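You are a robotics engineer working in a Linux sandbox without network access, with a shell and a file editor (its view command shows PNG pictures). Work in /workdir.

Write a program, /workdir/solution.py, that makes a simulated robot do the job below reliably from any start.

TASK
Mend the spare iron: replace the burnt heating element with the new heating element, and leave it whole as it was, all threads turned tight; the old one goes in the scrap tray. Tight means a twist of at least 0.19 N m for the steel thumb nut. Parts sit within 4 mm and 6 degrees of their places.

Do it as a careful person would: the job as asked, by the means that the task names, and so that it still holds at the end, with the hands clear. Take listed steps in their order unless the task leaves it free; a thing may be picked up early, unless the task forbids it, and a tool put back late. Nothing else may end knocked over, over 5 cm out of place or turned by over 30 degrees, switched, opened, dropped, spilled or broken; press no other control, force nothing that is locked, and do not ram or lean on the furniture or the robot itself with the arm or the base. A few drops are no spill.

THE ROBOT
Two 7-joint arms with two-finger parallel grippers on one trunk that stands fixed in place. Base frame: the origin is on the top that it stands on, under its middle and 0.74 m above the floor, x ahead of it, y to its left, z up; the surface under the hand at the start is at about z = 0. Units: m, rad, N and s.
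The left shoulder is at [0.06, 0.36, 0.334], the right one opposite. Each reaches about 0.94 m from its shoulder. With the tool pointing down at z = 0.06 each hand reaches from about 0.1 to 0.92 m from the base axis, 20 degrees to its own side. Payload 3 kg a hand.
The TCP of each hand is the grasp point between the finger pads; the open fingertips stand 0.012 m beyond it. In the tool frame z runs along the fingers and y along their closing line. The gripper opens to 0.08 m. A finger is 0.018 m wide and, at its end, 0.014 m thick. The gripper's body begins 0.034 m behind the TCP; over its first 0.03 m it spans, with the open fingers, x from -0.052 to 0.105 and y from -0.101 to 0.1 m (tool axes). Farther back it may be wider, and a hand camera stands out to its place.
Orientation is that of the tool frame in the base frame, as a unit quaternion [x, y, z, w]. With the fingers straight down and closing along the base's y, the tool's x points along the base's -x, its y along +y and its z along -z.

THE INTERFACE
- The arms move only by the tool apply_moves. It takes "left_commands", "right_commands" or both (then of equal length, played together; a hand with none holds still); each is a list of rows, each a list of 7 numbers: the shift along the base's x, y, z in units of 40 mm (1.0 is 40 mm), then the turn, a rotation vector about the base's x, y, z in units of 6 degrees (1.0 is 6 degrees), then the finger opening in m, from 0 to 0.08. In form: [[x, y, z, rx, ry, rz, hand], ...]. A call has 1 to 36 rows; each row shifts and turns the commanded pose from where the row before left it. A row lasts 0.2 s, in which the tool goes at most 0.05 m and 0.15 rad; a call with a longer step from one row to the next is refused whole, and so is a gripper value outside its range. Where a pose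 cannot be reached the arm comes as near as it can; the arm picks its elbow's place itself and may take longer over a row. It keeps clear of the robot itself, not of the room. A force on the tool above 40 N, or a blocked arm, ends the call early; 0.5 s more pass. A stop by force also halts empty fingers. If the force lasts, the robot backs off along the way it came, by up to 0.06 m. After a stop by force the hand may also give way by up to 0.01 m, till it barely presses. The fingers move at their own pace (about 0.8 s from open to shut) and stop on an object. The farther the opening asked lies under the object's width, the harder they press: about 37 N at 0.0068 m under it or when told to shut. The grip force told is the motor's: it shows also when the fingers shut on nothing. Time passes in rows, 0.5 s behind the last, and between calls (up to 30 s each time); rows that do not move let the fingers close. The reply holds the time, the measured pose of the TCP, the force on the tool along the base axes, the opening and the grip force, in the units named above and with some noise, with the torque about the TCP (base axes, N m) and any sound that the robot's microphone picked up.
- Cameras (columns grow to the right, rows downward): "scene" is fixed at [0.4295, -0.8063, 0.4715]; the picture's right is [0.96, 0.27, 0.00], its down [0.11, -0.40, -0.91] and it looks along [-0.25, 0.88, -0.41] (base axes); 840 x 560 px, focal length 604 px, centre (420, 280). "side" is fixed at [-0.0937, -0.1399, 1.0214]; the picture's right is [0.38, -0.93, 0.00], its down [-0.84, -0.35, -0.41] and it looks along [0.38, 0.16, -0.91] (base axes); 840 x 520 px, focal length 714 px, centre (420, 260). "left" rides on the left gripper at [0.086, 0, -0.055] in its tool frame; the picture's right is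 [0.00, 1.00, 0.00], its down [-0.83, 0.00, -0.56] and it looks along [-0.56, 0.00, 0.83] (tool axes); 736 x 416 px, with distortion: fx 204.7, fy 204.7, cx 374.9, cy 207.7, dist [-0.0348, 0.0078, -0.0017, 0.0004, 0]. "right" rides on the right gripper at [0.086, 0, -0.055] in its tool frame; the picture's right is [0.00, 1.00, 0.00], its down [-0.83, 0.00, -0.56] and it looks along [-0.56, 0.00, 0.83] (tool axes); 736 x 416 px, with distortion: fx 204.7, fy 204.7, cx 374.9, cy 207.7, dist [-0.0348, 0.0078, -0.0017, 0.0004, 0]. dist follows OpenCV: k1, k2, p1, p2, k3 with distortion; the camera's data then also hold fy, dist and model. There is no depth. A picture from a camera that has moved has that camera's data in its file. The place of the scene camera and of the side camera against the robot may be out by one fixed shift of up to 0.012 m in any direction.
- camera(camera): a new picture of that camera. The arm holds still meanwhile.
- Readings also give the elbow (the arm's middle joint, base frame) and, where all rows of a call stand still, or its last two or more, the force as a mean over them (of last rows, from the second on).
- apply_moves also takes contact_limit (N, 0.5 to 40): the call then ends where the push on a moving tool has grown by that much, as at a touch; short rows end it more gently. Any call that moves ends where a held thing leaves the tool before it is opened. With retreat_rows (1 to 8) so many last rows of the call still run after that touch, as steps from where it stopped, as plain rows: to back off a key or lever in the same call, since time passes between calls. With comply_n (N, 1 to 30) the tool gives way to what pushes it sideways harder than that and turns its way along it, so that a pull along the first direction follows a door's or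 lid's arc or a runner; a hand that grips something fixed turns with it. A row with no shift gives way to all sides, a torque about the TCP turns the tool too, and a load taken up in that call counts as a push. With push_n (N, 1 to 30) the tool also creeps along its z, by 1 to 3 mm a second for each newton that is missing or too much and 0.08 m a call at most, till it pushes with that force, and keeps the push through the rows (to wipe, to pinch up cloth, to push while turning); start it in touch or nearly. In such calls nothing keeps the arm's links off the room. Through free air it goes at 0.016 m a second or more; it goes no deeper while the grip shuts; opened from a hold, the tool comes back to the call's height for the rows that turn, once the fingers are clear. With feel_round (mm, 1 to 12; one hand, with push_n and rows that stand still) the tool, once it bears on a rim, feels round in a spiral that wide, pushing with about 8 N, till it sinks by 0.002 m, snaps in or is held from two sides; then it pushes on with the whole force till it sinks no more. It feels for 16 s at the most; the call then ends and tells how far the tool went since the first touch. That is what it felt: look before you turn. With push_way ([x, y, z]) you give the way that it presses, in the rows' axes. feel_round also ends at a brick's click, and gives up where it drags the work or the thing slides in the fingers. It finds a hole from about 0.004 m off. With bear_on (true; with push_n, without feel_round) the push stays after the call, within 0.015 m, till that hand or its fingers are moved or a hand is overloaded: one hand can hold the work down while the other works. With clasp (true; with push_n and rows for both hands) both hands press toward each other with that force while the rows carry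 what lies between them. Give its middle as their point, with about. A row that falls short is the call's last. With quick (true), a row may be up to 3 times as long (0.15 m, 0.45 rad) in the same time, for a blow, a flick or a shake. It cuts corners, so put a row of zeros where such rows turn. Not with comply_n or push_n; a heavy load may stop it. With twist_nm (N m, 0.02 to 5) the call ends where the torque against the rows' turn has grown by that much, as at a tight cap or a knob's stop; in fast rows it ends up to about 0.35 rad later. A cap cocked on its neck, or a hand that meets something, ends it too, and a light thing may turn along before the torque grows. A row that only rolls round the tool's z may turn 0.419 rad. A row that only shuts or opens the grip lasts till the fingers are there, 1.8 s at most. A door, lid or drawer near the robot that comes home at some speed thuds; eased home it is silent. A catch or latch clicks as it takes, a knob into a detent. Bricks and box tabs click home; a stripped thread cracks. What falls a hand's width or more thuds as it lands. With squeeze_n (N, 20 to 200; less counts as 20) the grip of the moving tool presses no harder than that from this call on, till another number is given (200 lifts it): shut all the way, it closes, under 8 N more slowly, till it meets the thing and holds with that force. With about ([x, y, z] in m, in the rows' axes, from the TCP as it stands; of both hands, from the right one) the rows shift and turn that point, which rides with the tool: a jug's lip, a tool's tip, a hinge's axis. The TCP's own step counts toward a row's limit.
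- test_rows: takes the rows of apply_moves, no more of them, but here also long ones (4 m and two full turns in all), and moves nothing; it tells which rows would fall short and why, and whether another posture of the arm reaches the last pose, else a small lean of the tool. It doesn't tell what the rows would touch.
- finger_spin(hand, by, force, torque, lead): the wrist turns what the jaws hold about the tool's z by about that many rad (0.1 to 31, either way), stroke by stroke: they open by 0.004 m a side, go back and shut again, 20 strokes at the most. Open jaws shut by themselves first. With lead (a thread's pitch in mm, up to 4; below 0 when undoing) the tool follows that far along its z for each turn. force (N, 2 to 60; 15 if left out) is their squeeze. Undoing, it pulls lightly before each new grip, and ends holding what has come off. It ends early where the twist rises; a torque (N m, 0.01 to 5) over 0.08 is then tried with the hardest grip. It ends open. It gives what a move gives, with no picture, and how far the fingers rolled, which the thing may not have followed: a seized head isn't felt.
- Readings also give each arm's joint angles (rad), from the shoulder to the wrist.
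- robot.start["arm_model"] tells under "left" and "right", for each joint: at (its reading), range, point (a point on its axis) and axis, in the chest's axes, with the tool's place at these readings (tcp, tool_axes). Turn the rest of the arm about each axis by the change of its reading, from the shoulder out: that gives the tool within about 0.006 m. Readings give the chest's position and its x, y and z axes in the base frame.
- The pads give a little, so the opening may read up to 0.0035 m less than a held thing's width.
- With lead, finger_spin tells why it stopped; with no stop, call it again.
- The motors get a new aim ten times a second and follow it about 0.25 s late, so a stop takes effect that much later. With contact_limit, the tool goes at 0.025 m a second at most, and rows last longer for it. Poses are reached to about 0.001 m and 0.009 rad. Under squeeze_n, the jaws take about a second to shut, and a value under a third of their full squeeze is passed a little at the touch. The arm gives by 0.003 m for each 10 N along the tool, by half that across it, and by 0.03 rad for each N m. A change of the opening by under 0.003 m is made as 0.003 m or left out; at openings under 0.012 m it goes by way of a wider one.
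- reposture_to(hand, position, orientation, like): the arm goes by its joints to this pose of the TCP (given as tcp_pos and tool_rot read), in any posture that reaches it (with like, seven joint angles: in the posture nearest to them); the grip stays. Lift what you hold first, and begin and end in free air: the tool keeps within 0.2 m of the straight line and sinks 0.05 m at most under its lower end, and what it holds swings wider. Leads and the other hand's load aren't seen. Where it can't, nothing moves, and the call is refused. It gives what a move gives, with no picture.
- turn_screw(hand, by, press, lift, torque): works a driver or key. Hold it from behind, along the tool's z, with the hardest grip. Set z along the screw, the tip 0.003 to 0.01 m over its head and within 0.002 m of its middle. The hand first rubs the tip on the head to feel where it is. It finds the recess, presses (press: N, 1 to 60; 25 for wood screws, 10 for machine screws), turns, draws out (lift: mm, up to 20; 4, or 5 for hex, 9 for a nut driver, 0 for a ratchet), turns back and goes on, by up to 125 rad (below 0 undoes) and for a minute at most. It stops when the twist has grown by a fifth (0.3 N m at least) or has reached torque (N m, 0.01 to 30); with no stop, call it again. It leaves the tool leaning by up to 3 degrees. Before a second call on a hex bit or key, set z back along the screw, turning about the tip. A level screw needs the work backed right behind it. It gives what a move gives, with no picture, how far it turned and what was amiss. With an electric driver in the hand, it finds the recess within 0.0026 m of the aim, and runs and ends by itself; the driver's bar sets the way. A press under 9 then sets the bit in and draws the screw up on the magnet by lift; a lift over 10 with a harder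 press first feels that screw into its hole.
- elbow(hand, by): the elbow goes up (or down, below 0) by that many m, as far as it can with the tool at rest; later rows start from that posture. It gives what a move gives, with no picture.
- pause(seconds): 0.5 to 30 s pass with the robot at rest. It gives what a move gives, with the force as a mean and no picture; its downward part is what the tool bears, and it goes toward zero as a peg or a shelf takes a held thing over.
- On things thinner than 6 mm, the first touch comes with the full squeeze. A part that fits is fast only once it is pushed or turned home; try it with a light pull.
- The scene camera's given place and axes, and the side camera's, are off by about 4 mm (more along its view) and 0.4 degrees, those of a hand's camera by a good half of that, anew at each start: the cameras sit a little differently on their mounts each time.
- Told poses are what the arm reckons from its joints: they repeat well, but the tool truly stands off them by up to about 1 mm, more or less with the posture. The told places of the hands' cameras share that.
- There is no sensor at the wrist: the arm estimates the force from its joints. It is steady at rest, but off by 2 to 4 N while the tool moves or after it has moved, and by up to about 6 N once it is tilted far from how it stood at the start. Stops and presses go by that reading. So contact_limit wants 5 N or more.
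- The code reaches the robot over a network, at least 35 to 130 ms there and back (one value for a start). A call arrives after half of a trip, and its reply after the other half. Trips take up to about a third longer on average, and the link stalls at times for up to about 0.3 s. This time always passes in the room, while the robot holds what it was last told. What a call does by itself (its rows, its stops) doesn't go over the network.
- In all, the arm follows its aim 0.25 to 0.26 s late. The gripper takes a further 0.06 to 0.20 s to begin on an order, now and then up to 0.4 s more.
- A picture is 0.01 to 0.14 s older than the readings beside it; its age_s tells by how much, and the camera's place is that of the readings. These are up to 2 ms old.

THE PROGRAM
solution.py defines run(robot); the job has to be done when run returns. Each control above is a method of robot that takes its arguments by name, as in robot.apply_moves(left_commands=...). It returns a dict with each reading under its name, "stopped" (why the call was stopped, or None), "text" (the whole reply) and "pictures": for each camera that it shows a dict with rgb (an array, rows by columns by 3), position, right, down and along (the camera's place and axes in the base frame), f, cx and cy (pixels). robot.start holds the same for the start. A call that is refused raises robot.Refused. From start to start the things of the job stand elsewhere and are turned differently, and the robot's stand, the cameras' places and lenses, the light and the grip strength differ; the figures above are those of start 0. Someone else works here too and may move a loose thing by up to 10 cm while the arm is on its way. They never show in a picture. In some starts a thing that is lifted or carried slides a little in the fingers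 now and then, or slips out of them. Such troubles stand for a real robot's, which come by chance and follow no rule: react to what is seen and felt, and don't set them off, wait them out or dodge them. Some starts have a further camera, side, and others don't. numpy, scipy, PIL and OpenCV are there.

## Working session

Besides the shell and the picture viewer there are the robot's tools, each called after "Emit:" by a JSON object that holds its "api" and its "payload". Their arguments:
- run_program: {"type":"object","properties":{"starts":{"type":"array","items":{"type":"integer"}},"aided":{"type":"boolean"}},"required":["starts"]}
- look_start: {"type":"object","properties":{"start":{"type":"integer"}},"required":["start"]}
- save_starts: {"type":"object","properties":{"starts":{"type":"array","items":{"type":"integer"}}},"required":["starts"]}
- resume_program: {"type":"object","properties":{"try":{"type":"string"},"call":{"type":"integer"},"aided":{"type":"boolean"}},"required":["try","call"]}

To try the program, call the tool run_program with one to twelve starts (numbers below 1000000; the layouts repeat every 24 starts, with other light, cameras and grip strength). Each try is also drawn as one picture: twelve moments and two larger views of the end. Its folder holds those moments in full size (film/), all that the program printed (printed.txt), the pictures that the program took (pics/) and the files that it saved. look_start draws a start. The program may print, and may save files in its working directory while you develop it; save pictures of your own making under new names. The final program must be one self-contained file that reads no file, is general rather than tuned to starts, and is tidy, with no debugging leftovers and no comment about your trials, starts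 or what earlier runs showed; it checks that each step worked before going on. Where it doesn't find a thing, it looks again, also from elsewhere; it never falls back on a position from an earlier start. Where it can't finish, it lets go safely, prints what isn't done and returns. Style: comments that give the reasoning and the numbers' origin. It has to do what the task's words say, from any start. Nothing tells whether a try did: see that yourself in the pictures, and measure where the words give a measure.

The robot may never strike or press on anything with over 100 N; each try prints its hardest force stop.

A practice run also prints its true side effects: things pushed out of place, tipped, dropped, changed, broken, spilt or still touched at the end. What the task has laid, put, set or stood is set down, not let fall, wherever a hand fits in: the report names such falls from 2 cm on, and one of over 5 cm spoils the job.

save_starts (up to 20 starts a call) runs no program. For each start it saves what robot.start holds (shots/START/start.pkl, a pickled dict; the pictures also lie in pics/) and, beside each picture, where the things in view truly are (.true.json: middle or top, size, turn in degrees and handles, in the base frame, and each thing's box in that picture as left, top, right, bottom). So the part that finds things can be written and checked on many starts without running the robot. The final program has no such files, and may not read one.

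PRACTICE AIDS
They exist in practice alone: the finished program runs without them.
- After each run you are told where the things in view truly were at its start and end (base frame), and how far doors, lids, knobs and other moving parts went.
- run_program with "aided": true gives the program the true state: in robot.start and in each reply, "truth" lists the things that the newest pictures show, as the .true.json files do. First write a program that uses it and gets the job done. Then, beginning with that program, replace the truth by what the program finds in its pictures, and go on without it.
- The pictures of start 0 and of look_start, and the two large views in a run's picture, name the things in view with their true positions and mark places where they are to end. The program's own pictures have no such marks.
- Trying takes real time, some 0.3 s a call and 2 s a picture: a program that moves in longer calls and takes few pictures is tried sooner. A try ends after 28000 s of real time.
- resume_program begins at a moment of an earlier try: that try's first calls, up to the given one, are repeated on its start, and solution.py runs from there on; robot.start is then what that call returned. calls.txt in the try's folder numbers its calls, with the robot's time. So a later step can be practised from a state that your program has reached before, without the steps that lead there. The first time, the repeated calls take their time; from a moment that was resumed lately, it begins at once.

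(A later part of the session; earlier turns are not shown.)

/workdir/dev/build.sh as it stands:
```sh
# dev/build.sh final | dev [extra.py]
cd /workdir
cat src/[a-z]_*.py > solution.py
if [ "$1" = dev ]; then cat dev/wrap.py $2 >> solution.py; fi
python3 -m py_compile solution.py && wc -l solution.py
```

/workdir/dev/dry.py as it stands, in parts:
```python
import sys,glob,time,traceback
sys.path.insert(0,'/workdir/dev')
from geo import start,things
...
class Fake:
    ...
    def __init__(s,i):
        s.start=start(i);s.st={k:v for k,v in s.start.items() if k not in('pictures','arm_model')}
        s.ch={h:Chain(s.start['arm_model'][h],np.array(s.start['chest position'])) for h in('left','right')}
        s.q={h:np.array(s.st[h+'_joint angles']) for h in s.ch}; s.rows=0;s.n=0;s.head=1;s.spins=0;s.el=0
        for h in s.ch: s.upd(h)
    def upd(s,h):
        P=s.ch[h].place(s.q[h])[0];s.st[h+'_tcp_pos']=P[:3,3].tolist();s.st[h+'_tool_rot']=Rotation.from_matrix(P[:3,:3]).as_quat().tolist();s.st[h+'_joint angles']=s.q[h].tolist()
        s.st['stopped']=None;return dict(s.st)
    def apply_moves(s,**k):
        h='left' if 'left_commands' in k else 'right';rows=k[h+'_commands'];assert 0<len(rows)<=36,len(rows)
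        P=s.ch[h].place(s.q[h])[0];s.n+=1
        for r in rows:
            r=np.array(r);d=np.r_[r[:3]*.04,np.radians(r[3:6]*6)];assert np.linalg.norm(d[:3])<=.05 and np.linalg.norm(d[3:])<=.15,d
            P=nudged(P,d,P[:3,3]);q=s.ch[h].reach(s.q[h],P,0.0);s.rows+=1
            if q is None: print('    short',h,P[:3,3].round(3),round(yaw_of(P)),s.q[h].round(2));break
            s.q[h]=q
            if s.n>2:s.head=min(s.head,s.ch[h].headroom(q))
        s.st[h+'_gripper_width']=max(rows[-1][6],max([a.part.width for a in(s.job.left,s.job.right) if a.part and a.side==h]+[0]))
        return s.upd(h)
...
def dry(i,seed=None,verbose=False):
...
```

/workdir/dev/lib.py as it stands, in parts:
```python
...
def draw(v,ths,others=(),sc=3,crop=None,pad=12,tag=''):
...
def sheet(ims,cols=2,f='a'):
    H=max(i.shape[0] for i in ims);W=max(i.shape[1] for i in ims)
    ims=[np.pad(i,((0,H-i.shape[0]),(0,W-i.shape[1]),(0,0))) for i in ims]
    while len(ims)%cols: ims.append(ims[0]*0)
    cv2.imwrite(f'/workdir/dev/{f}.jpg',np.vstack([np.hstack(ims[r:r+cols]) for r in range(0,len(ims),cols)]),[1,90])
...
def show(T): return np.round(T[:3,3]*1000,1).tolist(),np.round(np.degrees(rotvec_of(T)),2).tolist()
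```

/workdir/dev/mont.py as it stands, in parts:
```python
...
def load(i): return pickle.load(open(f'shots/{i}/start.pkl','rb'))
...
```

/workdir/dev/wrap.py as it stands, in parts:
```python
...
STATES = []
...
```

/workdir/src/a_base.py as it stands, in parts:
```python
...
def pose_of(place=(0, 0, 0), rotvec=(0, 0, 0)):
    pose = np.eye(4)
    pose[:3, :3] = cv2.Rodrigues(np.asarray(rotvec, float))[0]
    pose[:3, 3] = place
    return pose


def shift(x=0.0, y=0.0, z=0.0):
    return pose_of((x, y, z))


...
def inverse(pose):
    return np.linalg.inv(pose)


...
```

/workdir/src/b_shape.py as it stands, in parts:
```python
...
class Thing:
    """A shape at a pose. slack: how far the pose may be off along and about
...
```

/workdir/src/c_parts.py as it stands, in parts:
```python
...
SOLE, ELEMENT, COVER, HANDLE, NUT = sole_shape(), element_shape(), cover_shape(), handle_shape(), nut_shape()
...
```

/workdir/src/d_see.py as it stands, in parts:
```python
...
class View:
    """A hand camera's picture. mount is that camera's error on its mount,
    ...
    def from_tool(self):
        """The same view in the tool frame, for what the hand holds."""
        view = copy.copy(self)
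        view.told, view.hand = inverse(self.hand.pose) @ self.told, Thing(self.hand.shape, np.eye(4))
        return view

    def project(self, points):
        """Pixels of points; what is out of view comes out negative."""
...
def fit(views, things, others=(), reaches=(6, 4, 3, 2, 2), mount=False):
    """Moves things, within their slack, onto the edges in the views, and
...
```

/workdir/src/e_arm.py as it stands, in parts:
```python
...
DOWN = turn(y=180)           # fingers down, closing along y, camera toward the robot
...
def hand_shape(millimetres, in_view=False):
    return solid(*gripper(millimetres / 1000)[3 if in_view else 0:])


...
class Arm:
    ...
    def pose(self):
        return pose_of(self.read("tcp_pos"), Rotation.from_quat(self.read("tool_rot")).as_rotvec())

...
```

```bash
cd /workdir; ls -la --time-style=full-iso runs/020_start*/printed.txt runs/020_start*/solution.py; cut -c1-215 runs/020_start12/printed.txt | head -150
```

```text
-rw-r--r-- 1 agent agent  3106 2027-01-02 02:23:34.227126459 +0000 runs/020_start0/printed.txt
-rw-r--r-- 1 agent agent 62578 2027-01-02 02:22:12.101734304 +0000 runs/020_start0/solution.py
-rw-r--r-- 1 agent agent  5192 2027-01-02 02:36:59.491160424 +0000 runs/020_start11/printed.txt
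-rw-r--r-- 1 agent agent 62578 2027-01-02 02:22:12.248390548 +0000 runs/020_start11/solution.py
-rw-r--r-- 1 agent agent 17632 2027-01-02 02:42:25.539174176 +0000 runs/020_start12/printed.txt
-rw-r--r-- 1 agent agent 62578 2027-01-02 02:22:11.572235325 +0000 runs/020_start12/solution.py
-rw-r--r-- 1 agent agent  2991 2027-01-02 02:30:58.331145191 +0000 runs/020_start5/printed.txt
-rw-r--r-- 1 agent agent 62578 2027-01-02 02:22:11.826300537 +0000 runs/020_start5/solution.py
[6 p1 12s]    search span 0.18 n 53 cpu 1.9 match 0.98 seen 636 at [237.0, -49.0, 4.0] yaw 0 tilt 0
[6 p1 12s] found mat at [237.0, -49.1, 4.3] yaw 0.0 tilt 0.0 ERR [2.0, 0.9, -3.7] 0.0
[13 p5 24s] calibrated left [-0.4 -2.  -0.9] [-0.05 -0.05 -0.01] mat 0.98 sole 0.92 rear nut 0.75 front nut 0.72 handle 0.68 cover 0.81 burnt element 0.00 new element 0.00 mat at [234.7, -49.9, 4.2] yaw -0.0 tilt 0.
[16 p6 32s]    search span 0.18 n 15 cpu 1.2 match 0.66 seen 1058 at [501.0, -139.0, 131.0] yaw 3 tilt 0
[16 p6 32s] found leaflet at [501.4, -139.1, 131.0] yaw 2.5 tilt 0.0 ERR [-0.6, -1.1, -2.0] -0.5
[17 p7 32s]    search span 0.15 n 45 cpu 1.1 match 0.87 seen 410 at [325.0, 270.0, 15.0] yaw -11 tilt 0
[17 p7 32s] found scrap tray at [325.3, 270.4, 14.5] yaw -11.1 tilt 0.0 ERR [0.3, 1.4, -0.5] -0.1
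[18 p7 36s]    elbow {'hand': 'left', 'by': -0.03} p=[0.2361, -0.0491, 0.2595] F=[0.9, 0.0, -0.7] w=0.08 STOP= 
[20 p8 39s]    search span 0.16 n 63 cpu 1.6 match 0.83 seen 598 at [277.0, -325.0, 20.0] yaw 34 tilt 2
[20 p8 39s] found new element at [277.1, -324.7, 19.9] yaw 33.8 tilt 1.5 ERR [-0.9, 0.3, 0.9] -0.2
[20 p8 39s] == unscrew rear nut cpu 15
[20 p8 39s] plan rear nut cpu 0.2 left grip [1]
[22 p8 52s]    elbow {'hand': 'left', 'by': -0.03} p=[0.2578, -0.2484, 0.24] F=[0.0, -1.2, -0.5] w=0.042 STOP= 
[24 p9 56s]   track rear nut n1 m 0.66 s 168 at [234.6, 8.0, 134.5] yaw -0.0 tilt 0.0 ERR [-0.4, -0.0, 0.5]
[26 p10 57s]   track rear nut n2 m 0.63 s 220 at [234.8, 8.1, 134.5] yaw -0.0 tilt 0.0 ERR [-0.2, 0.1, 0.5]
[29 p11 61s]   track rear nut n3 m 0.69 s 288 at [234.8, 8.0, 134.5] yaw -0.0 tilt 0.0 ERR [-0.2, -0.0, 0.5]
[30 p11 127s]    finger_spin {'hand': 'left', 'by': -25, 'lead': -1, 'torque': 0.6} p=[0.2349, 0.0079, 0.1431] F=[-0.2, 0.4, 0.6] w=0.0385 STOP= fingers rolled: -14.486 | strokes: 6
[31 p11 189s]    finger_spin {'hand': 'left', 'by': -25, 'lead': -1, 'torque': 0.6} p=[0.2346, 0.0077, 0.1451] F=[0.4, 0.3, 0.4] w=0.0385 STOP= fingers rolled: -12.566 | strokes: 5
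[32 p11 248s]    finger_spin {'hand': 'left', 'by': -25, 'lead': -1, 'torque': 0.6} p=[0.2345, 0.0077, 0.1515] F=[-0.4, 0.8, -1.1] w=0.0244 STOP=it has come off its thread and is still held fingers rolled: -12.566 |
[34 p11 251s]    elbow {'hand': 'left', 'by': -0.03} p=[0.2344, 0.0079, 0.1512] F=[0.8, 0.1, -0.4] w=0.0241 STOP= 
[36 p12 252s]   weigh rear nut m 0.64 s 274 w 0.0241 slid [-0.4, 0.2, -0.6] [-0.1, 1.1, -0.2] at [234.9, 7.7, 176.0] yaw 112.5 tilt 1.0 ERR [-0.1, 0.7, 0.0] Ttilt 1
[40 p13 262s]   weigh rear nut m 0.67 s 289 w 0.0241 slid [0.5, -0.0, -1.2] [-0.1, 1.2, -0.2] at [372.6, 461.7, 58.8] yaw -90.1 tilt 0.1 ERR [0.6, -0.3, 0.8]
[44 p13 269s]    apply_moves {'contact_limit': 6} p=[0.3716, 0.4608, 0.0146] F=[-0.6, 0.8, 1.4] w=0.0241 STOP=stopped in row 2 (left hand): the force on the tool changed by as much 
[45 p14 269s]   weigh rear nut m 0.76 s 289 w 0.0241 slid [0.1, -0.0, -1.2] [-0.0, 1.2, -0.2] at [371.8, 460.9, 9.3] yaw -89.4 tilt 0.3 ERR [0.8, -0.1, 0.3]
[48 p15 272s]   track rear nut n1 m 0.79 s 221 at [370.9, 461.0, 8.5] yaw -90.0 tilt 0.0 ERR [-0.1, 0.0, -0.5]
[48 p15 272s] == unscrew front nut cpu 16
[48 p15 272s] plan front nut cpu 0.3 left grip [0]
[53 p16 283s]   track front nut n1 m 0.71 s 169 at [235.2, -90.7, 134.5] yaw -0.0 tilt 0.0 ERR [0.2, -0.7, 0.5]
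[55 p17 284s]   track front nut n2 m 0.68 s 221 at [235.1, -90.6, 134.5] yaw -0.0 tilt 0.0 ERR [0.1, -0.6, 0.5]
[58 p18 288s]   track front nut n3 m 0.64 s 285 at [235.3, -90.4, 134.5] yaw -0.0 tilt 0.0 ERR [0.3, -0.4, 0.5]
[60 p18 354s]    finger_spin {'hand': 'left', 'by': -25, 'lead': -1, 'torque': 0.6} p=[0.2351, -0.09, 0.1432] F=[2.6, -1.4, -0.1] w=0.0405 STOP= fingers rolled: -13.788 | strokes: 5
[61 p18 419s]    finger_spin {'hand': 'left', 'by': -25, 'lead': -1, 'torque': 0.6} p=[0.235, -0.0901, 0.1447] F=[1.6, 2.0, -0.8] w=0.0385 STOP= fingers rolled: -12.566 | strokes: 5
[62 p18 481s]    finger_spin {'hand': 'left', 'by': -25, 'lead': -1, 'torque': 0.6} p=[0.2337, -0.0905, 0.1521] F=[1.4, 0.2, -0.8] w=0.0244 STOP=it has come off its thread and is still held fingers rolled: -12.566 |
[65 p19 484s]   weigh front nut m 0.70 s 270 w 0.0241 slid [-0.9, 0.2, -0.3] [-0.2, 0.2, -0.2] at [234.4, -89.2, 175.9] yaw 71.1 tilt 0.3 ERR [0.4, 0.8, -0.1]
[67 p19 489s]    elbow {'hand': 'left', 'by': -0.1} p=[0.3684, 0.2214, 0.1823] F=[0.6, -1.0, -1.2] w=0.0241 STOP= 
[69 p20 493s]   weigh front nut m 0.66 s 285 w 0.0241 slid [-1.2, -0.1, -0.3] [-0.5, 0.3, 0.1] at [446.9, 401.4, 58.4] yaw 45.0 tilt 0.2 ERR [0.9, 0.4, 0.4]
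[73 p20 500s]    apply_moves {'contact_limit': 6} p=[0.4463, 0.4005, 0.0146] F=[1.9, -1.8, 1.1] w=0.0241 STOP=stopped in row 2 (left hand): the force on the tool changed by as much 
[74 p21 500s]   weigh front nut m 0.74 s 278 w 0.0241 slid [-1.2, -0.0, -0.7] [-0.6, 0.2, -0.0] at [447.2, 401.4, 8.8] yaw 45.1 tilt 0.3 ERR [0.2, 0.4, -0.2]
[77 p22 503s]   track front nut n1 m 0.69 s 219 at [446.9, 400.9, 8.5] yaw 45.0 tilt 0.0 ERR [-0.1, -0.1, -0.5]
[77 p22 503s] == bring handle cpu 17
[77 p22 503s] plan handle cpu 1.1 left grip [1]
[81 p23 513s]   track handle n1 m 0.78 s 606 at [234.5, -41.2, 89.0] yaw 0.1 tilt 0.0 ERR [-0.5, -0.2, 0.0] 0.1
[83 p24 514s]   track handle n2 m 0.81 s 717 at [234.5, -41.3, 89.1] yaw 0.1 tilt 0.0 ERR [-0.5, -0.3, 0.1] 0.1
[86 p25 518s]   track handle n3 m 0.68 s 639 at [234.5, -41.4, 89.1] yaw 0.1 tilt 0.0 ERR [-0.5, -0.4, 0.1] 0.1
[90 p26 524s]   weigh handle m 0.76 s 651 w 0.03 slid [0.0, -0.0, 0.5] [-0.1, 0.3, 0.2] at [234.4, -41.3, 196.0] yaw -0.0 tilt 0.4 ERR [0.4, -0.3, 0.0] -0.0
[93 p27 531s]   weigh handle m 0.77 s 651 w 0.03 slid [0.2, 0.0, 0.7] [0.2, 0.5, 0.1] at [506.3, 325.2, 86.6] yaw -89.9 tilt 0.2 ERR [-0.7, 0.2, -0.4] 0.1
[98 p28 538s]   weigh handle m 0.75 s 651 w 0.03 slid [0.0, 0.0, 0.5] [0.1, 0.3, 0.1] at [507.4, 325.9, 36.9] yaw -89.8 tilt 0.2 ERR [-0.6, -0.1, -0.1] 0.2
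[101 p29 541s]   track handle n1 m 0.81 s 739 at [507.3, 325.7, 37.1] yaw -89.9 tilt 0.0 ERR [-0.7, -0.3, 0.1] 0.1
[101 p29 541s] == bring cover cpu 19
[101 p29 541s] plan cover cpu 0.1 left grip [0]
[105 p30 548s]   track cover n1 m 0.84 s 887 at [234.2, -45.5, 44.4] yaw -0.1 tilt 0.0 ERR [0.2, 1.5, 0.4] -0.1
[107 p31 550s]   track cover n2 m 0.84 s 998 at [234.2, -45.6, 44.5] yaw -0.0 tilt 0.0 ERR [0.2, 1.4, 0.5] -0.0
[110 p32 553s]   track cover n3 m 0.78 s 1042 at [234.3, -45.5, 44.3] yaw 0.0 tilt 0.1 ERR [0.3, 1.5, 0.3] 0.0
[113 p33 559s]   weigh cover m 0.76 s 1051 w 0.031 slid [0.0, -0.1, 0.0] [-0.3, 0.0, -0.4] at [233.7, -45.5, 186.6] yaw 0.2 tilt 0.1 ERR [-0.3, 1.5, 0.6] 0.2
[114 p33 560s]    elbow {'hand': 'left', 'by': -0.03} p=[0.2339, -0.0406, 0.2102] F=[0.7, -1.4, -1.7] w=0.031 STOP= 
[116 p33 564s]    elbow {'hand': 'left', 'by': -0.03} p=[0.4802, 0.1783, 0.2104] F=[-0.7, -1.0, -3.0] w=0.031 STOP= 
[118 p34 566s]   weigh cover m 0.72 s 1060 w 0.031 slid [0.2, 0.0, -0.2] [-0.3, -0.1, -0.3] at [477.5, 176.5, 75.8] yaw -45.4 tilt 0.1 ERR [0.5, 1.5, 0.8] -0.4
[122 p34 573s]    apply_moves {'contact_limit': 6} p=[0.4803, 0.1795, 0.0501] F=[1.2, -0.9, -0.4] w=0.031 STOP=stopped in row 2 (left hand): the force on the tool changed by as much 
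[123 p35 573s]   weigh cover m 0.74 s 1042 w 0.031 slid [-0.3, -0.3, -0.0] [-0.3, 0.3, -0.4] at [476.5, 175.9, 26.4] yaw -45.1 tilt 0.1 ERR [0.5, 0.9, 0.4] -0.1
[126 p36 576s]   track cover n1 m 0.80 s 1041 at [476.5, 175.6, 26.4] yaw -45.3 tilt 0.0 ERR [0.5, 0.6, 0.4] -0.3
[126 p36 576s] == bring burnt element cpu 20
[126 p36 576s] plan burnt element cpu 0.2 left grip [0]
[130 p37 585s]   track burnt element n1 m 0.86 s 821 at [234.1, -36.8, 30.9] yaw 0.2 tilt 0.7 ERR [0.1, 1.2, 1.9] 0.2
[132 p38 586s]   track burnt element n2 m 0.82 s 985 at [234.3, -36.7, 30.6] yaw 0.2 tilt 0.5 ERR [0.3, 1.3, 1.6] 0.2
[135 p39 590s]   track burnt element n3 m 0.86 s 949 at [234.3, -36.7, 30.5] yaw 0.2 tilt 0.5 ERR [0.3, 1.3, 1.5] 0.2
[139 p40 596s]   weigh burnt element m 0.87 s 1175 w 0.0144 slid [-0.1, 0.0, 0.1] [-0.0, -0.3, 0.3] at [234.0, -37.0, 170.3] yaw 0.3 tilt 0.2 ERR [-0.0, 1.0, 1.3] 0.3
[142 p41 601s]   weigh burnt element m 0.89 s 1175 w 0.0144 slid [-0.0, 0.1, 0.3] [-0.1, -0.3, 0.2] at [323.5, 258.2, 66.3] yaw -11.3 tilt 0.2 ERR [0.5, 1.2, 0.3] -0.3
[142 p41 601s]   track scrap tray n1 m 0.89 s 376 at [324.9, 268.7, 14.6] yaw -10.9 tilt 0.0 ERR [-0.1, -0.3, -0.4] 0.1
[146 p41 608s]    apply_moves {'contact_limit': 6} p=[0.3564, 0.3263, 0.0322] F=[1.2, -0.9, 1.0] w=0.0144 STOP=stopped in row 2 (left hand): the force on the tool changed by as much 
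[147 p42 608s]   weigh burnt element m 0.84 s 1156 w 0.0144 slid [0.5, -0.1, -0.5] [-0.3, 0.0, 0.0] at [322.3, 257.1, 16.5] yaw -10.9 tilt 0.5 ERR [0.3, 1.1, 1.5] 0.1
[150 p43 611s]   track burnt element n1 m 0.00 s 0 at [322.6, 257.0, 16.1] yaw -10.9 tilt 0.0 ERR [0.6, 1.0, 1.1] 0.1
[150 p43 611s] == locate_sole  cpu 20
[155 p45 621s]   track sole n2 m 0.90 s 791 at [234.1, -50.3, 78.9] yaw 0.1 tilt 0.0 ERR [0.1, -0.3, 3.9] 0.1
[155 p45 621s] == bring new element cpu 21
[155 p45 621s] plan new element cpu 0.1 left grip [0]
[158 p46 629s]   track new element n1 m 0.85 s 879 at [277.3, -323.8, 20.2] yaw 34.0 tilt 0.7 ERR [-0.7, 1.2, 1.2] 0.0
[160 p47 630s]   track new element n2 m 0.84 s 1119 at [277.4, -323.8, 20.3] yaw 34.1 tilt 0.3 ERR [-0.6, 1.2, 1.3] 0.1
[163 p48 634s]   track new element n3 m 0.86 s 1163 at [277.5, -323.8, 20.2] yaw 34.1 tilt 0.3 ERR [-0.5, 1.2, 1.2] 0.1
[166 p49 638s]   weigh new element m 0.80 s 1150 w 0.0144 slid [-0.1, 0.2, 0.6] [0.1, -0.1, 0.0] at [277.3, -323.8, 69.2] yaw 34.1 tilt 0.3 ERR [-0.7, 1.2, 1.2] 0.1
[167 p49 640s]    elbow {'hand': 'left', 'by': -0.06} p=[0.2532, -0.2512, 0.087] F=[0.0, 0.5, -1.7] w=0.0144 STOP= 
[169 p49 645s]    elbow {'hand': 'left', 'by': -0.03} p=[0.2528, -0.0356, 0.1877] F=[0.8, 1.8, -2.0] w=0.0144 STOP= 
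[171 p50 647s]   weigh new element m 0.79 s 1150 w 0.0144 slid [-0.4, 0.1, 1.0] [0.3, 0.1, 0.2] at [234.3, -36.0, 170.2] yaw 0.0 tilt 0.1 ERR [0.3, 1.0, 1.2] 0.0
[171 p50 647s]   track sole n1 m 0.89 s 661 at [234.2, -50.2, 78.9] yaw 0.1 tilt 0.0 ERR [0.2, -0.2, 3.9] 0.1
[175 p50 659s]    apply_moves {'contact_limit': 6} p=[0.2541, 0.0374, 0.0471] F=[0.1, 1.6, -0.6] w=0.0144 STOP=stopped in row 5 (left hand): the force on the tool changed by as much 
[176 p51 659s]   weigh new element m 0.68 s 1155 w 0.0144 slid [0.1, 0.1, 0.5] [0.2, -0.4, 0.1] at [234.5, -37.0, 30.2] yaw 0.4 tilt 0.4 ERR [-0.5, 1.0, 1.2] -0.6
[179 p52 662s]   track new element n1 m 0.80 s 968 at [234.8, -37.3, 29.6] yaw 0.6 tilt 0.8 ERR [-0.2, 1.7, 0.6] -0.4
[179 p52 662s] == locate_sole  cpu 21
[180 p52 663s]    elbow {'hand': 'left', 'by': -0.06} p=[0.2544, 0.037, 0.0865] F=[1.2, 0.7, -0.3] w=0.0324 STOP= 
[184 p53 670s]    elbow {'hand': 'left', 'by': -0.03} p=[0.2342, -0.0491, 0.1901] F=[0.2, 1.2, 0.0] w=0.0324 STOP= 
[186 p54 673s]   track sole n2 m 0.87 s 795 at [234.0, -50.4, 78.9] yaw 0.1 tilt 0.1 ERR [-0.0, -0.4, 3.9] 0.1
[186 p54 673s] == bring cover cpu 22
[186 p54 673s] plan cover cpu 0.1 left grip [0]
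[190 p55 680s]   track cover n1 m 0.75 s 924 at [476.4, 175.4, 26.4] yaw -45.2 tilt 0.0 ERR [0.4, 0.4, 0.4] -0.2
[192 p56 682s]   track cover n2 m 0.81 s 1039 at [476.5, 175.3, 26.4] yaw -45.3 tilt 0.1 ERR [0.5, 0.3, 0.4] -0.3
[195 p57 685s]   track cover n3 m 0.79 s 1091 at [476.4, 175.4, 26.5] yaw -45.2 tilt 0.1 ERR [0.4, 0.4, 0.5] -0.2
[199 p58 690s]   weigh cover m 0.71 s 1064 w 0.0309 slid [0.1, 0.2, 0.7] [-0.1, 0.2, 0.5] at [475.8, 176.2, 75.8] yaw -45.3 tilt 0.1 ERR [0.8, 1.2, -0.2] -0.3
[202 p59 696s]   weigh cover m 0.75 s 1062 w 0.0309 slid [0.1, -0.0, 0.6] [-0.1, 0.2, 0.4] at [234.2, -46.2, 185.3] yaw 0.1 tilt 0.0 ERR [-0.8, 1.8, 0.3] 0.1
[202 p59 696s]   track sole n1 m 0.89 s 106 at [234.0, -50.4, 78.9] yaw 0.1 tilt 0.1 ERR [-0.0, -0.4, 3.9] 0.1
[207 p60 708s]   weigh cover m 0.75 s 1064 w 0.0309 slid [0.1, 0.2, 0.9] [-0.1, 0.3, 0.6] at [234.3, -46.1, 44.1] yaw -0.2 tilt 0.1 ERR [-0.7, 1.9, 0.1] -0.2
[210 p61 711s]   track cover n1 m 0.84 s 1002 at [234.4, -46.2, 44.5] yaw -0.1 tilt 0.1 ERR [-0.6, 0.8, 0.5] -0.1
[210 p61 711s] == locate_sole  cpu 22
[213 p62 715s]    elbow {'hand': 'left', 'by': -0.03} p=[0.2344, -0.0508, 0.1902] F=[0.9, 0.8, 0.2] w=0.0489 STOP= 
[215 p63 718s]   track sole n2 m 0.79 s 506 at [233.9, -50.3, 78.9] yaw -0.0 tilt 0.1 ERR [-0.1, -0.3, 3.9] -0.0
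[215 p63 718s] == bring handle cpu 22
[215 p63 718s] plan handle cpu 0.1 left grip [0]
[219 p64 727s]   track handle n1 m 0.70 s 593 at [507.4, 325.5, 37.1] yaw -90.0 tilt 0.0 ERR [-0.6, -0.5, 0.1] 0.0
[221 p65 728s]   track handle n2 m 0.64 s 714 at [507.5, 325.6, 37.1] yaw -89.9 tilt 0.0 ERR [-0.5, -0.4, 0.1] 0.1
[224 p66 732s]   track handle n3 m 0.60 s 679 at [507.5, 325.6, 37.1] yaw -90.0 tilt 0.1 ERR [-0.5, -0.4, 0.1] 0.0
[228 p67 736s]   weigh handle m 0.73 s 688 w 0.03 slid [0.1, 0.0, 0.0] [0.0, 0.4, 0.1] at [507.4, 325.0, 87.3] yaw -90.2 tilt 0.3 ERR [0.4, 0.0, 0.3] -0.2
[231 p68 743s]   weigh handle m 0.69 s 672 w 0.03 slid [0.2, -0.2, -0.1] [0.2, 0.2, 0.2] at [233.3, -40.8, 195.8] yaw -0.2 tilt 0.2 ERR [-0.7, 0.2, -0.2] -0.2
[231 p68 743s]   track sole n1 m 0.90 s 163 at [233.7, -50.8, 78.9] yaw 0.3 tilt 0.1 ERR [-0.3, -0.8, 3.9] 0.3
[235 p68 750s]    apply_moves {'contact_limit': 6} p=[0.2348, -0.0419, 0.1756] F=[0.9, -0.4, -2.0] w=0.03 STOP=stopped in row 7 (left hand): the force on the tool changed by as much 
[236 p69 750s]   weigh handle m 0.70 s 668 w 0.03 slid [0.3, -0.3, -0.2] [0.3, 0.1, 0.2] at [234.5, -41.6, 150.8] yaw 0.3 tilt 0.3 ERR [-0.5, 0.4, -0.2] -0.7
[238 p70 752s]   weigh handle m 0.69 s 660 w 0.03 slid [0.0, -0.3, -0.3] [0.2, 0.1, 0.2] at [234.2, -42.1, 195.8] yaw 0.3 tilt 0.3 ERR [0.2, -0.1, -0.2] -0.7
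[238 p70 752s]   track sole n1 m 0.82 s 167 at [233.5, -50.6, 78.9] yaw 0.0 tilt 0.1 ERR [-0.5, -0.6, 3.9] 0.0
[242 p70 760s]    apply_moves {'contact_limit': 6} p=[0.2336, -0.0398, 0.1757] F=[1.0, -0.4, 0.6] w=0.03 STOP=stopped in row 7 (left hand): the force on the tool changed by as much 
[243 p71 760s]   weigh handle m 0.69 s 674 w 0.03 slid [0.2, -0.2, -0.2] [0.4, 0.1, 0.3] at [233.4, -39.3, 150.9] yaw 0.3 tilt 0.1 ERR [-0.6, 0.7, -0.1] -0.7
[245 p72 761s]   weigh handle m 0.68 s 684 w 0.03 slid [0.3, 0.0, -0.4] [0.3, 0.0, 0.3] at [233.2, -38.9, 196.3] yaw 0.3 tilt 0.1 ERR [-0.8, 0.1, 0.3] -0.7
[245 p72 761s]   track sole n1 m 0.81 s 161 at [233.8, -50.4, 78.9] yaw 0.2 tilt 0.1 ERR [-0.2, -0.4, 3.9] 0.2
[249 p72 768s]    apply_moves {'contact_limit': 6} p=[0.2337, -0.0434, 0.1908] F=[2.2, -0.5, -1.7] w=0.03 STOP=stopped in row 4 (left hand): the force on the tool changed by as much 
[250 p73 768s]   weigh handle m 0.69 s 680 w 0.03 slid [0.0, -0.1, -0.4] [0.3, 0.0, 0.3] at [233.6, -43.1, 166.2] yaw 0.4 tilt 0.0 ERR [-0.4, -0.1, 0.2] -0.6
[252 p74 770s]   weigh handle m 0.69 s 665 w 0.03 slid [0.5, -0.3, -0.4] [0.2, -0.0, 0.3] at [233.6, -42.5, 196.1] yaw 0.3 tilt 0.2 ERR [-0.4, 0.5, 0.1] -0.7
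[252 p74 770s]   track sole n1 m 0.84 s 170 at [233.3, -50.2, 78.9] yaw -0.0 tilt 0.1 ERR [-0.7, -0.2, 3.9] -0.0
[256 p74 780s]    apply_moves {'contact_limit': 6} p=[0.2354, -0.0408, 0.1212] F=[-0.1, -1.4, -2.5] w=0.03 STOP=stopped in row 21 (left hand): the force on the tool changed by as muc 
[257 p75 780s]   weigh handle m 0.66 s 678 w 0.03 slid [-0.2, -0.1, -0.4] [1.0, -0.1, 0.2] at [235.1, -40.9, 96.6] yaw -0.0 tilt 0.6 ERR [0.1, 0.1, -0.4] -0.0
[259 p76 782s]   weigh handle m 0.70 s 655 w 0.03 slid [0.2, -0.3, -0.7] [0.6, 0.1, 0.2] at [235.5, -40.7, 195.6] yaw 0.4 tilt 0.2 ERR [-0.5, 0.3, -0.4] -0.6
[259 p76 782s]   track sole n1 m 0.80 s 162 at [233.6, -50.4, 78.9] yaw 0.1 tilt 0.1 ERR [-0.4, -0.4, 3.9] 0.1
[263 p76 792s]    apply_moves {'contact_limit': 6} p=[0.2327, -0.0406, 0.1346] F=[1.0, -0.8, -2.1] w=0.03 STOP=stopped in row 18 (left hand): the force on the tool changed by as muc 
[264 p77 792s]   weigh handle m 0.69 s 654 w 0.03 slid [-0.0, -0.4, -0.5] [0.8, 0.0, 0.2] at [232.3, -40.5, 110.1] yaw -0.0 tilt 0.1 ERR [-0.7, 0.5, 0.1] -0.0 Ttilt 1
[266 p78 795s]   weigh handle m 0.68 s 689 w 0.03 slid [0.4, -0.0, -0.3] [0.3, 0.1, 0.3] at [231.5, -40.3, 195.5] yaw -0.1 tilt 0.5 ERR [-0.5, 0.7, -0.5] -0.1 Ttilt 1
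[266 p78 795s]   track sole n1 m 0.86 s 165 at [233.5, -50.6, 78.9] yaw 0.1 tilt 0.1 ERR [-0.5, -0.6, 3.9] 0.1
[269 p78 799s]    apply_moves {'contact_limit': 6} p=[0.2334, -0.0377, 0.2022] F=[0.9, -0.2, -0.3] w=0.03 STOP=stopped in row 7 (left hand): the force on the tool changed by as much 
[270 p79 799s]   weigh handle m 0.69 s 685 w 0.03 slid [0.2, -0.0, -0.6] [-0.0, 0.2, 0.3] at [233.6, -37.2, 177.8] yaw 0.3 tilt 0.6 ERR [-0.4, 0.8, -0.2] -0.7 Ttilt 1
[271 p79 800s]    elbow {'hand': 'left', 'by': -0.03} p=[0.2334, -0.0378, 0.2024] F=[0.8, 0.1, 1.5] w=0.03 STOP= 
[273 p80 802s]   weigh handle m 0.69 s 660 w 0.03 slid [0.2, -0.3, -0.8] [0.1, 0.3, 0.2] at [233.4, -36.9, 195.5] yaw 0.3 tilt 0.8 ERR [-0.6, 0.1, 0.5] -0.7 Ttilt 1
[273 p80 802s]   track sole n1 m 0.77 s 174 at [233.0, -50.5, 78.9] yaw 0.1 tilt 0.1 ERR [-1.0, -0.5, 3.9] 0.1
[276 p80 806s]    apply_moves {'contact_limit': 6} p=[0.2335, -0.0458, 0.2023] F=[0.2, -0.8, -0.2] w=0.03 STOP=stopped in row 6 (left hand): the force on the tool changed by as much 
[277 p81 806s]   weigh handle m 0.69 s 664 w 0.03 slid [0.0, -0.2, -0.8] [0.0, 0.2, 0.2] at [233.4, -45.6, 178.1] yaw 0.1 tilt 0.3 ERR [-0.6, 0.4, 0.1] 0.1 Ttilt 1
[278 p81 808s] !! bring: Trouble the handle does not go home
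Not done: the handle does not go home
[278 p81 808s] END last fit [(np.float64(0.69), 664)] cpu 24 real 1212
```

```bash
cd /workdir
cat > dev/rep.py <<'E'
import sys,glob,pickle
sys.path.insert(0,'/workdir/dev')
from lib import *
from PIL import Image
class Run:
    def __init__(s,name):
        s.d=sorted(glob.glob(f'/workdir/runs/{name}*'))[0] if 'start' not in name else f'/workdir/runs/{name}'
        s.start,s.log,s.states=pickle.load(open(s.d+'/log.pkl','rb'))
        files=[f for f in sorted(glob.glob(s.d+'/pics/*.png'),key=lambda f:int(f.split('/')[-1].split('_')[0])) if not f.split('/')[-1].startswith('000')]
        s.pics=[None];st=dict(s.start);s.reads=[]
        for n,(name,k,r) in enumerate(s.log):
            st={**st,**r};s.reads.append(st)
            if r.get('pictures'): s.pics.append((n+1,k['camera'],st))
        s.files=[None]+files[len(files)-(len(s.pics)-1):] if len(files)>=len(s.pics)-1 else None
    def mount(s,h='left'): return np.array(s.states[-1][2]['mounts'][h=='right'][0]) if s.states else np.zeros(6)
    def view(s,p):
        n,h,st=s.pics[p];c=dict(st['pictures'][h]);c['rgb']=np.array(Image.open(s.files[p]).convert('RGB'))
        tool=pose_of(st[h+'_tcp_pos'],Rotation.from_quat(st[h+'_tool_rot']).as_rotvec())
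        v=View(c,s.mount(h),Thing(hand_shape(round(1000*st[h+'_gripper_width']),True),tool));v.rgb=c['rgb'];v.tool=tool;v.truth=st.get('truth',[]);v.st=st;return v
def full(v,ths=(),tag='',sc=1): 
    if ths: return draw(v,ths,sc=sc,crop=(0,0,736,416),tag=tag)
    im=v.rgb[:,:,::-1].copy();cv2.putText(im,str(tag),(3,14),0,.5,(0,255,255));return im
E
cd dev; cat > t10.py <<'E'
from rep import *
ims=[]
G=shift(z=0.141)@DOWN
IN_HAND = np.r_[0.004, 0.0005, 0.004, np.radians([1.5, 8, 3])]
for run,ps in(('020_start5',(12,13,14)),('020_start11',(19,20,21)),('020_start12',(12,13,14))):
    R=Run(run)
    for p in ps:
        v=R.view(p).from_tool();t=Thing(NUT,inverse(G),IN_HAND,np.zeros(3));fit([v],[t])
        print(run,p,t.match,show(t.pose@G))
        ims.append(draw(v,[t],sc=4,crop=(315,240,435,340),tag=f'{run} {p}'))
sheet(ims,3)
E
python3 t10.py
```

```text
020_start5 12 0.6582991469884918 ([0.5, 0.3, -1.0], [0.16, 1.61, 0.04])
020_start5 13 0.5785058279547995 ([-5.6, -0.2, 2.3], [0.14, -3.98, 0.64])
020_start5 14 0.5370990906024403 ([-0.6, 0.2, 0.2], [-0.41, -4.47, -0.33])
020_start11 19 0.676073459751073 ([-0.9, -0.0, 0.2], [0.12, -0.99, 0.06])
020_start11 20 0.5160037212962643 ([1.0, 0.2, -0.2], [0.01, -4.83, 0.03])
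020_start11 21 0.6116870394544939 ([0.3, 0.2, 0.1], [-0.16, -5.51, 0.12])
020_start12 12 0.6374152295653539 ([-0.4, 0.2, -0.6], [-0.09, 1.06, -0.16])
020_start12 13 0.6815607604720614 ([0.4, -0.0, -1.1], [-0.02, 1.16, -0.07])
020_start12 14 0.7709532058777445 ([-0.2, -0.0, -1.0], [0.04, 1.05, -0.02])
```

View /workdir/dev/a.jpg

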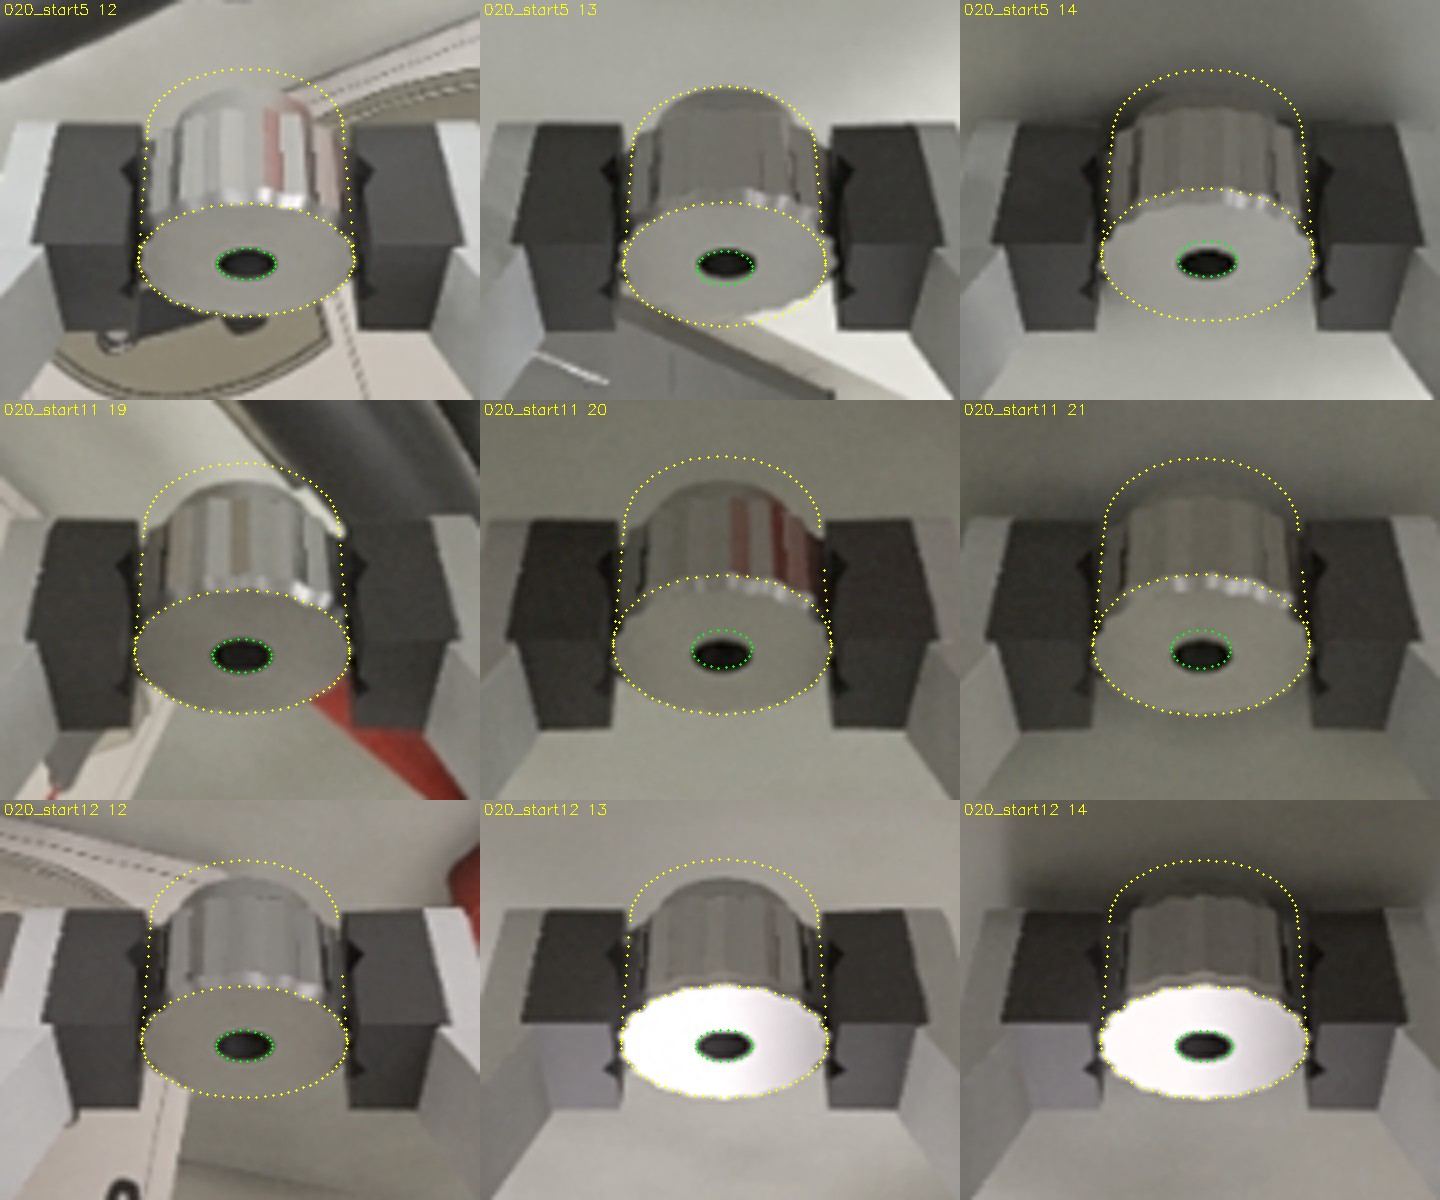

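```bash
cd /workdir/dev; cat bundle.py; cat > t10.py <<'E'
from rep import *
ims=[]
for run,ps in(('020_start5',(11,15)),('020_start11',(11,15,19)),('020_start12',(11,15,22,13))):
    R=Run(run)
    for p in ps:
        v=R.view(p)
        ns=[t for t in v.truth if 'nut' in t['name']];c=min(ns,key=lambda t:np.linalg.norm(t['centre']-v.tool[:3,3]))['centre']
        u=v.project(np.array(c)).astype(int)
        im=cv2.resize(v.rgb[u[1]-38:u[1]+38,u[0]-38:u[0]+38,::-1],None,fx=6,fy=6,interpolation=cv2.INTER_CUBIC);ims.append((255*(im/255.)**.7).astype(np.uint8))
sheet(ims,3)
E
python3 t10.py
```

```text
from lib import *
from scipy.spatial import cKDTree
def bundle(groups,make,P,free,mount,freemount=False,reaches=(5,4,3,2,2,2),sig=0.003,verbose=True):
    """groups: list of (views, {name:pose}); make(P)->{name:Shape}"""
    P=dict(P);P0=dict(P)
    for reach in reaches:
        S=make(P);per=[make({**P,k:P[k]+.0003}) for k in free]
        J=[];r=[];w=[]
        for vs,poses in groups:
            for v in vs:
                cam=v.pose
                for n in poses:
                    ths={k:Thing(S[k],poses[k]) for k in poses};rest=[t for k,t in ths.items() if k!=n]
                    pts,px,nm,lk,ln=v.edges(ths[n],rest)
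                    if len(pts)<3: continue
                    off,st=v.nearest_edges(px,nm,lk,reach)
                    j=np.zeros((len(pts),len(free)+6))
                    for i,S2 in enumerate(per):
                        if S2[n].vertices.shape==S[n].vertices.shape and S2[n].points.shape==S[n].points.shape and np.array_equal(S2[n].points,S[n].points): continue
                        _,p2,n2,l2,_=v.edges(Thing(S2[n],poses[n]))
                        d,ix=cKDTree(np.c_[p2,n2*8,l2*5]).query(np.c_[px,nm*8,lk*5])
                        j[:,i]=np.where(d<5,np.clip(dot(p2[ix]-px,unit(nm+n2[ix])),-1.5,1.5),0)/.0003
                    pull=np.column_stack([dot(v.project(pts+1e-5*a)-px,nm) for a in np.eye(3)])*1e5;pull[np.abs(pull).max(1)>1e5]=0
                    if freemount:
                        j[:,-6:-3]=-pull@cam[:3,:3];j[:,-3:]=-np.cross(pts-cam[:3,3],pull)@cam[:3,:3]
                    J.append(j);r.append(off);w.append(st**4/(st**4+FAINT**4)*ln/8)
        J,r,w=map(np.concatenate,(J,r,w));miss=r
        sl=np.r_[[sig]*len(free),MOUNT];mv=np.r_[[P[k]-P0[k] for k in free],mount*freemount]
        for sc in(1,.5,.3,.25):
            say=w/(1+(miss/(sc*reach))**2)**2;H=(J.T*say)@J+np.diag(sl**-2.)
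            st=np.linalg.solve(H,J.T@(say*r)-mv/sl**2);miss=r-J@st
        for i,k in enumerate(free):P[k]+=st[i]
        mount+=st[-6:]
    sd=np.sqrt(np.diag(np.linalg.inv(H)))*.4
    if verbose:
        print(' '.join(f'{k}={P[k]*1000:.1f}({sd[i]*1000:.1f})' for i,k in enumerate(free)))
        print('mount',np.round(mount[:3]*1000,2),np.round(np.degrees(mount[3:]),2),'rms',np.sqrt(np.sum(say*miss**2)/say.sum()).round(3),'inl',(say.sum()/w.sum()).round(2))
    return P
def views(spec,m,w=None): return [mkview(shot(run,t),m,w) for run,tags in spec for t in tags.split()]
IRON=shift(.235,-.05)
```

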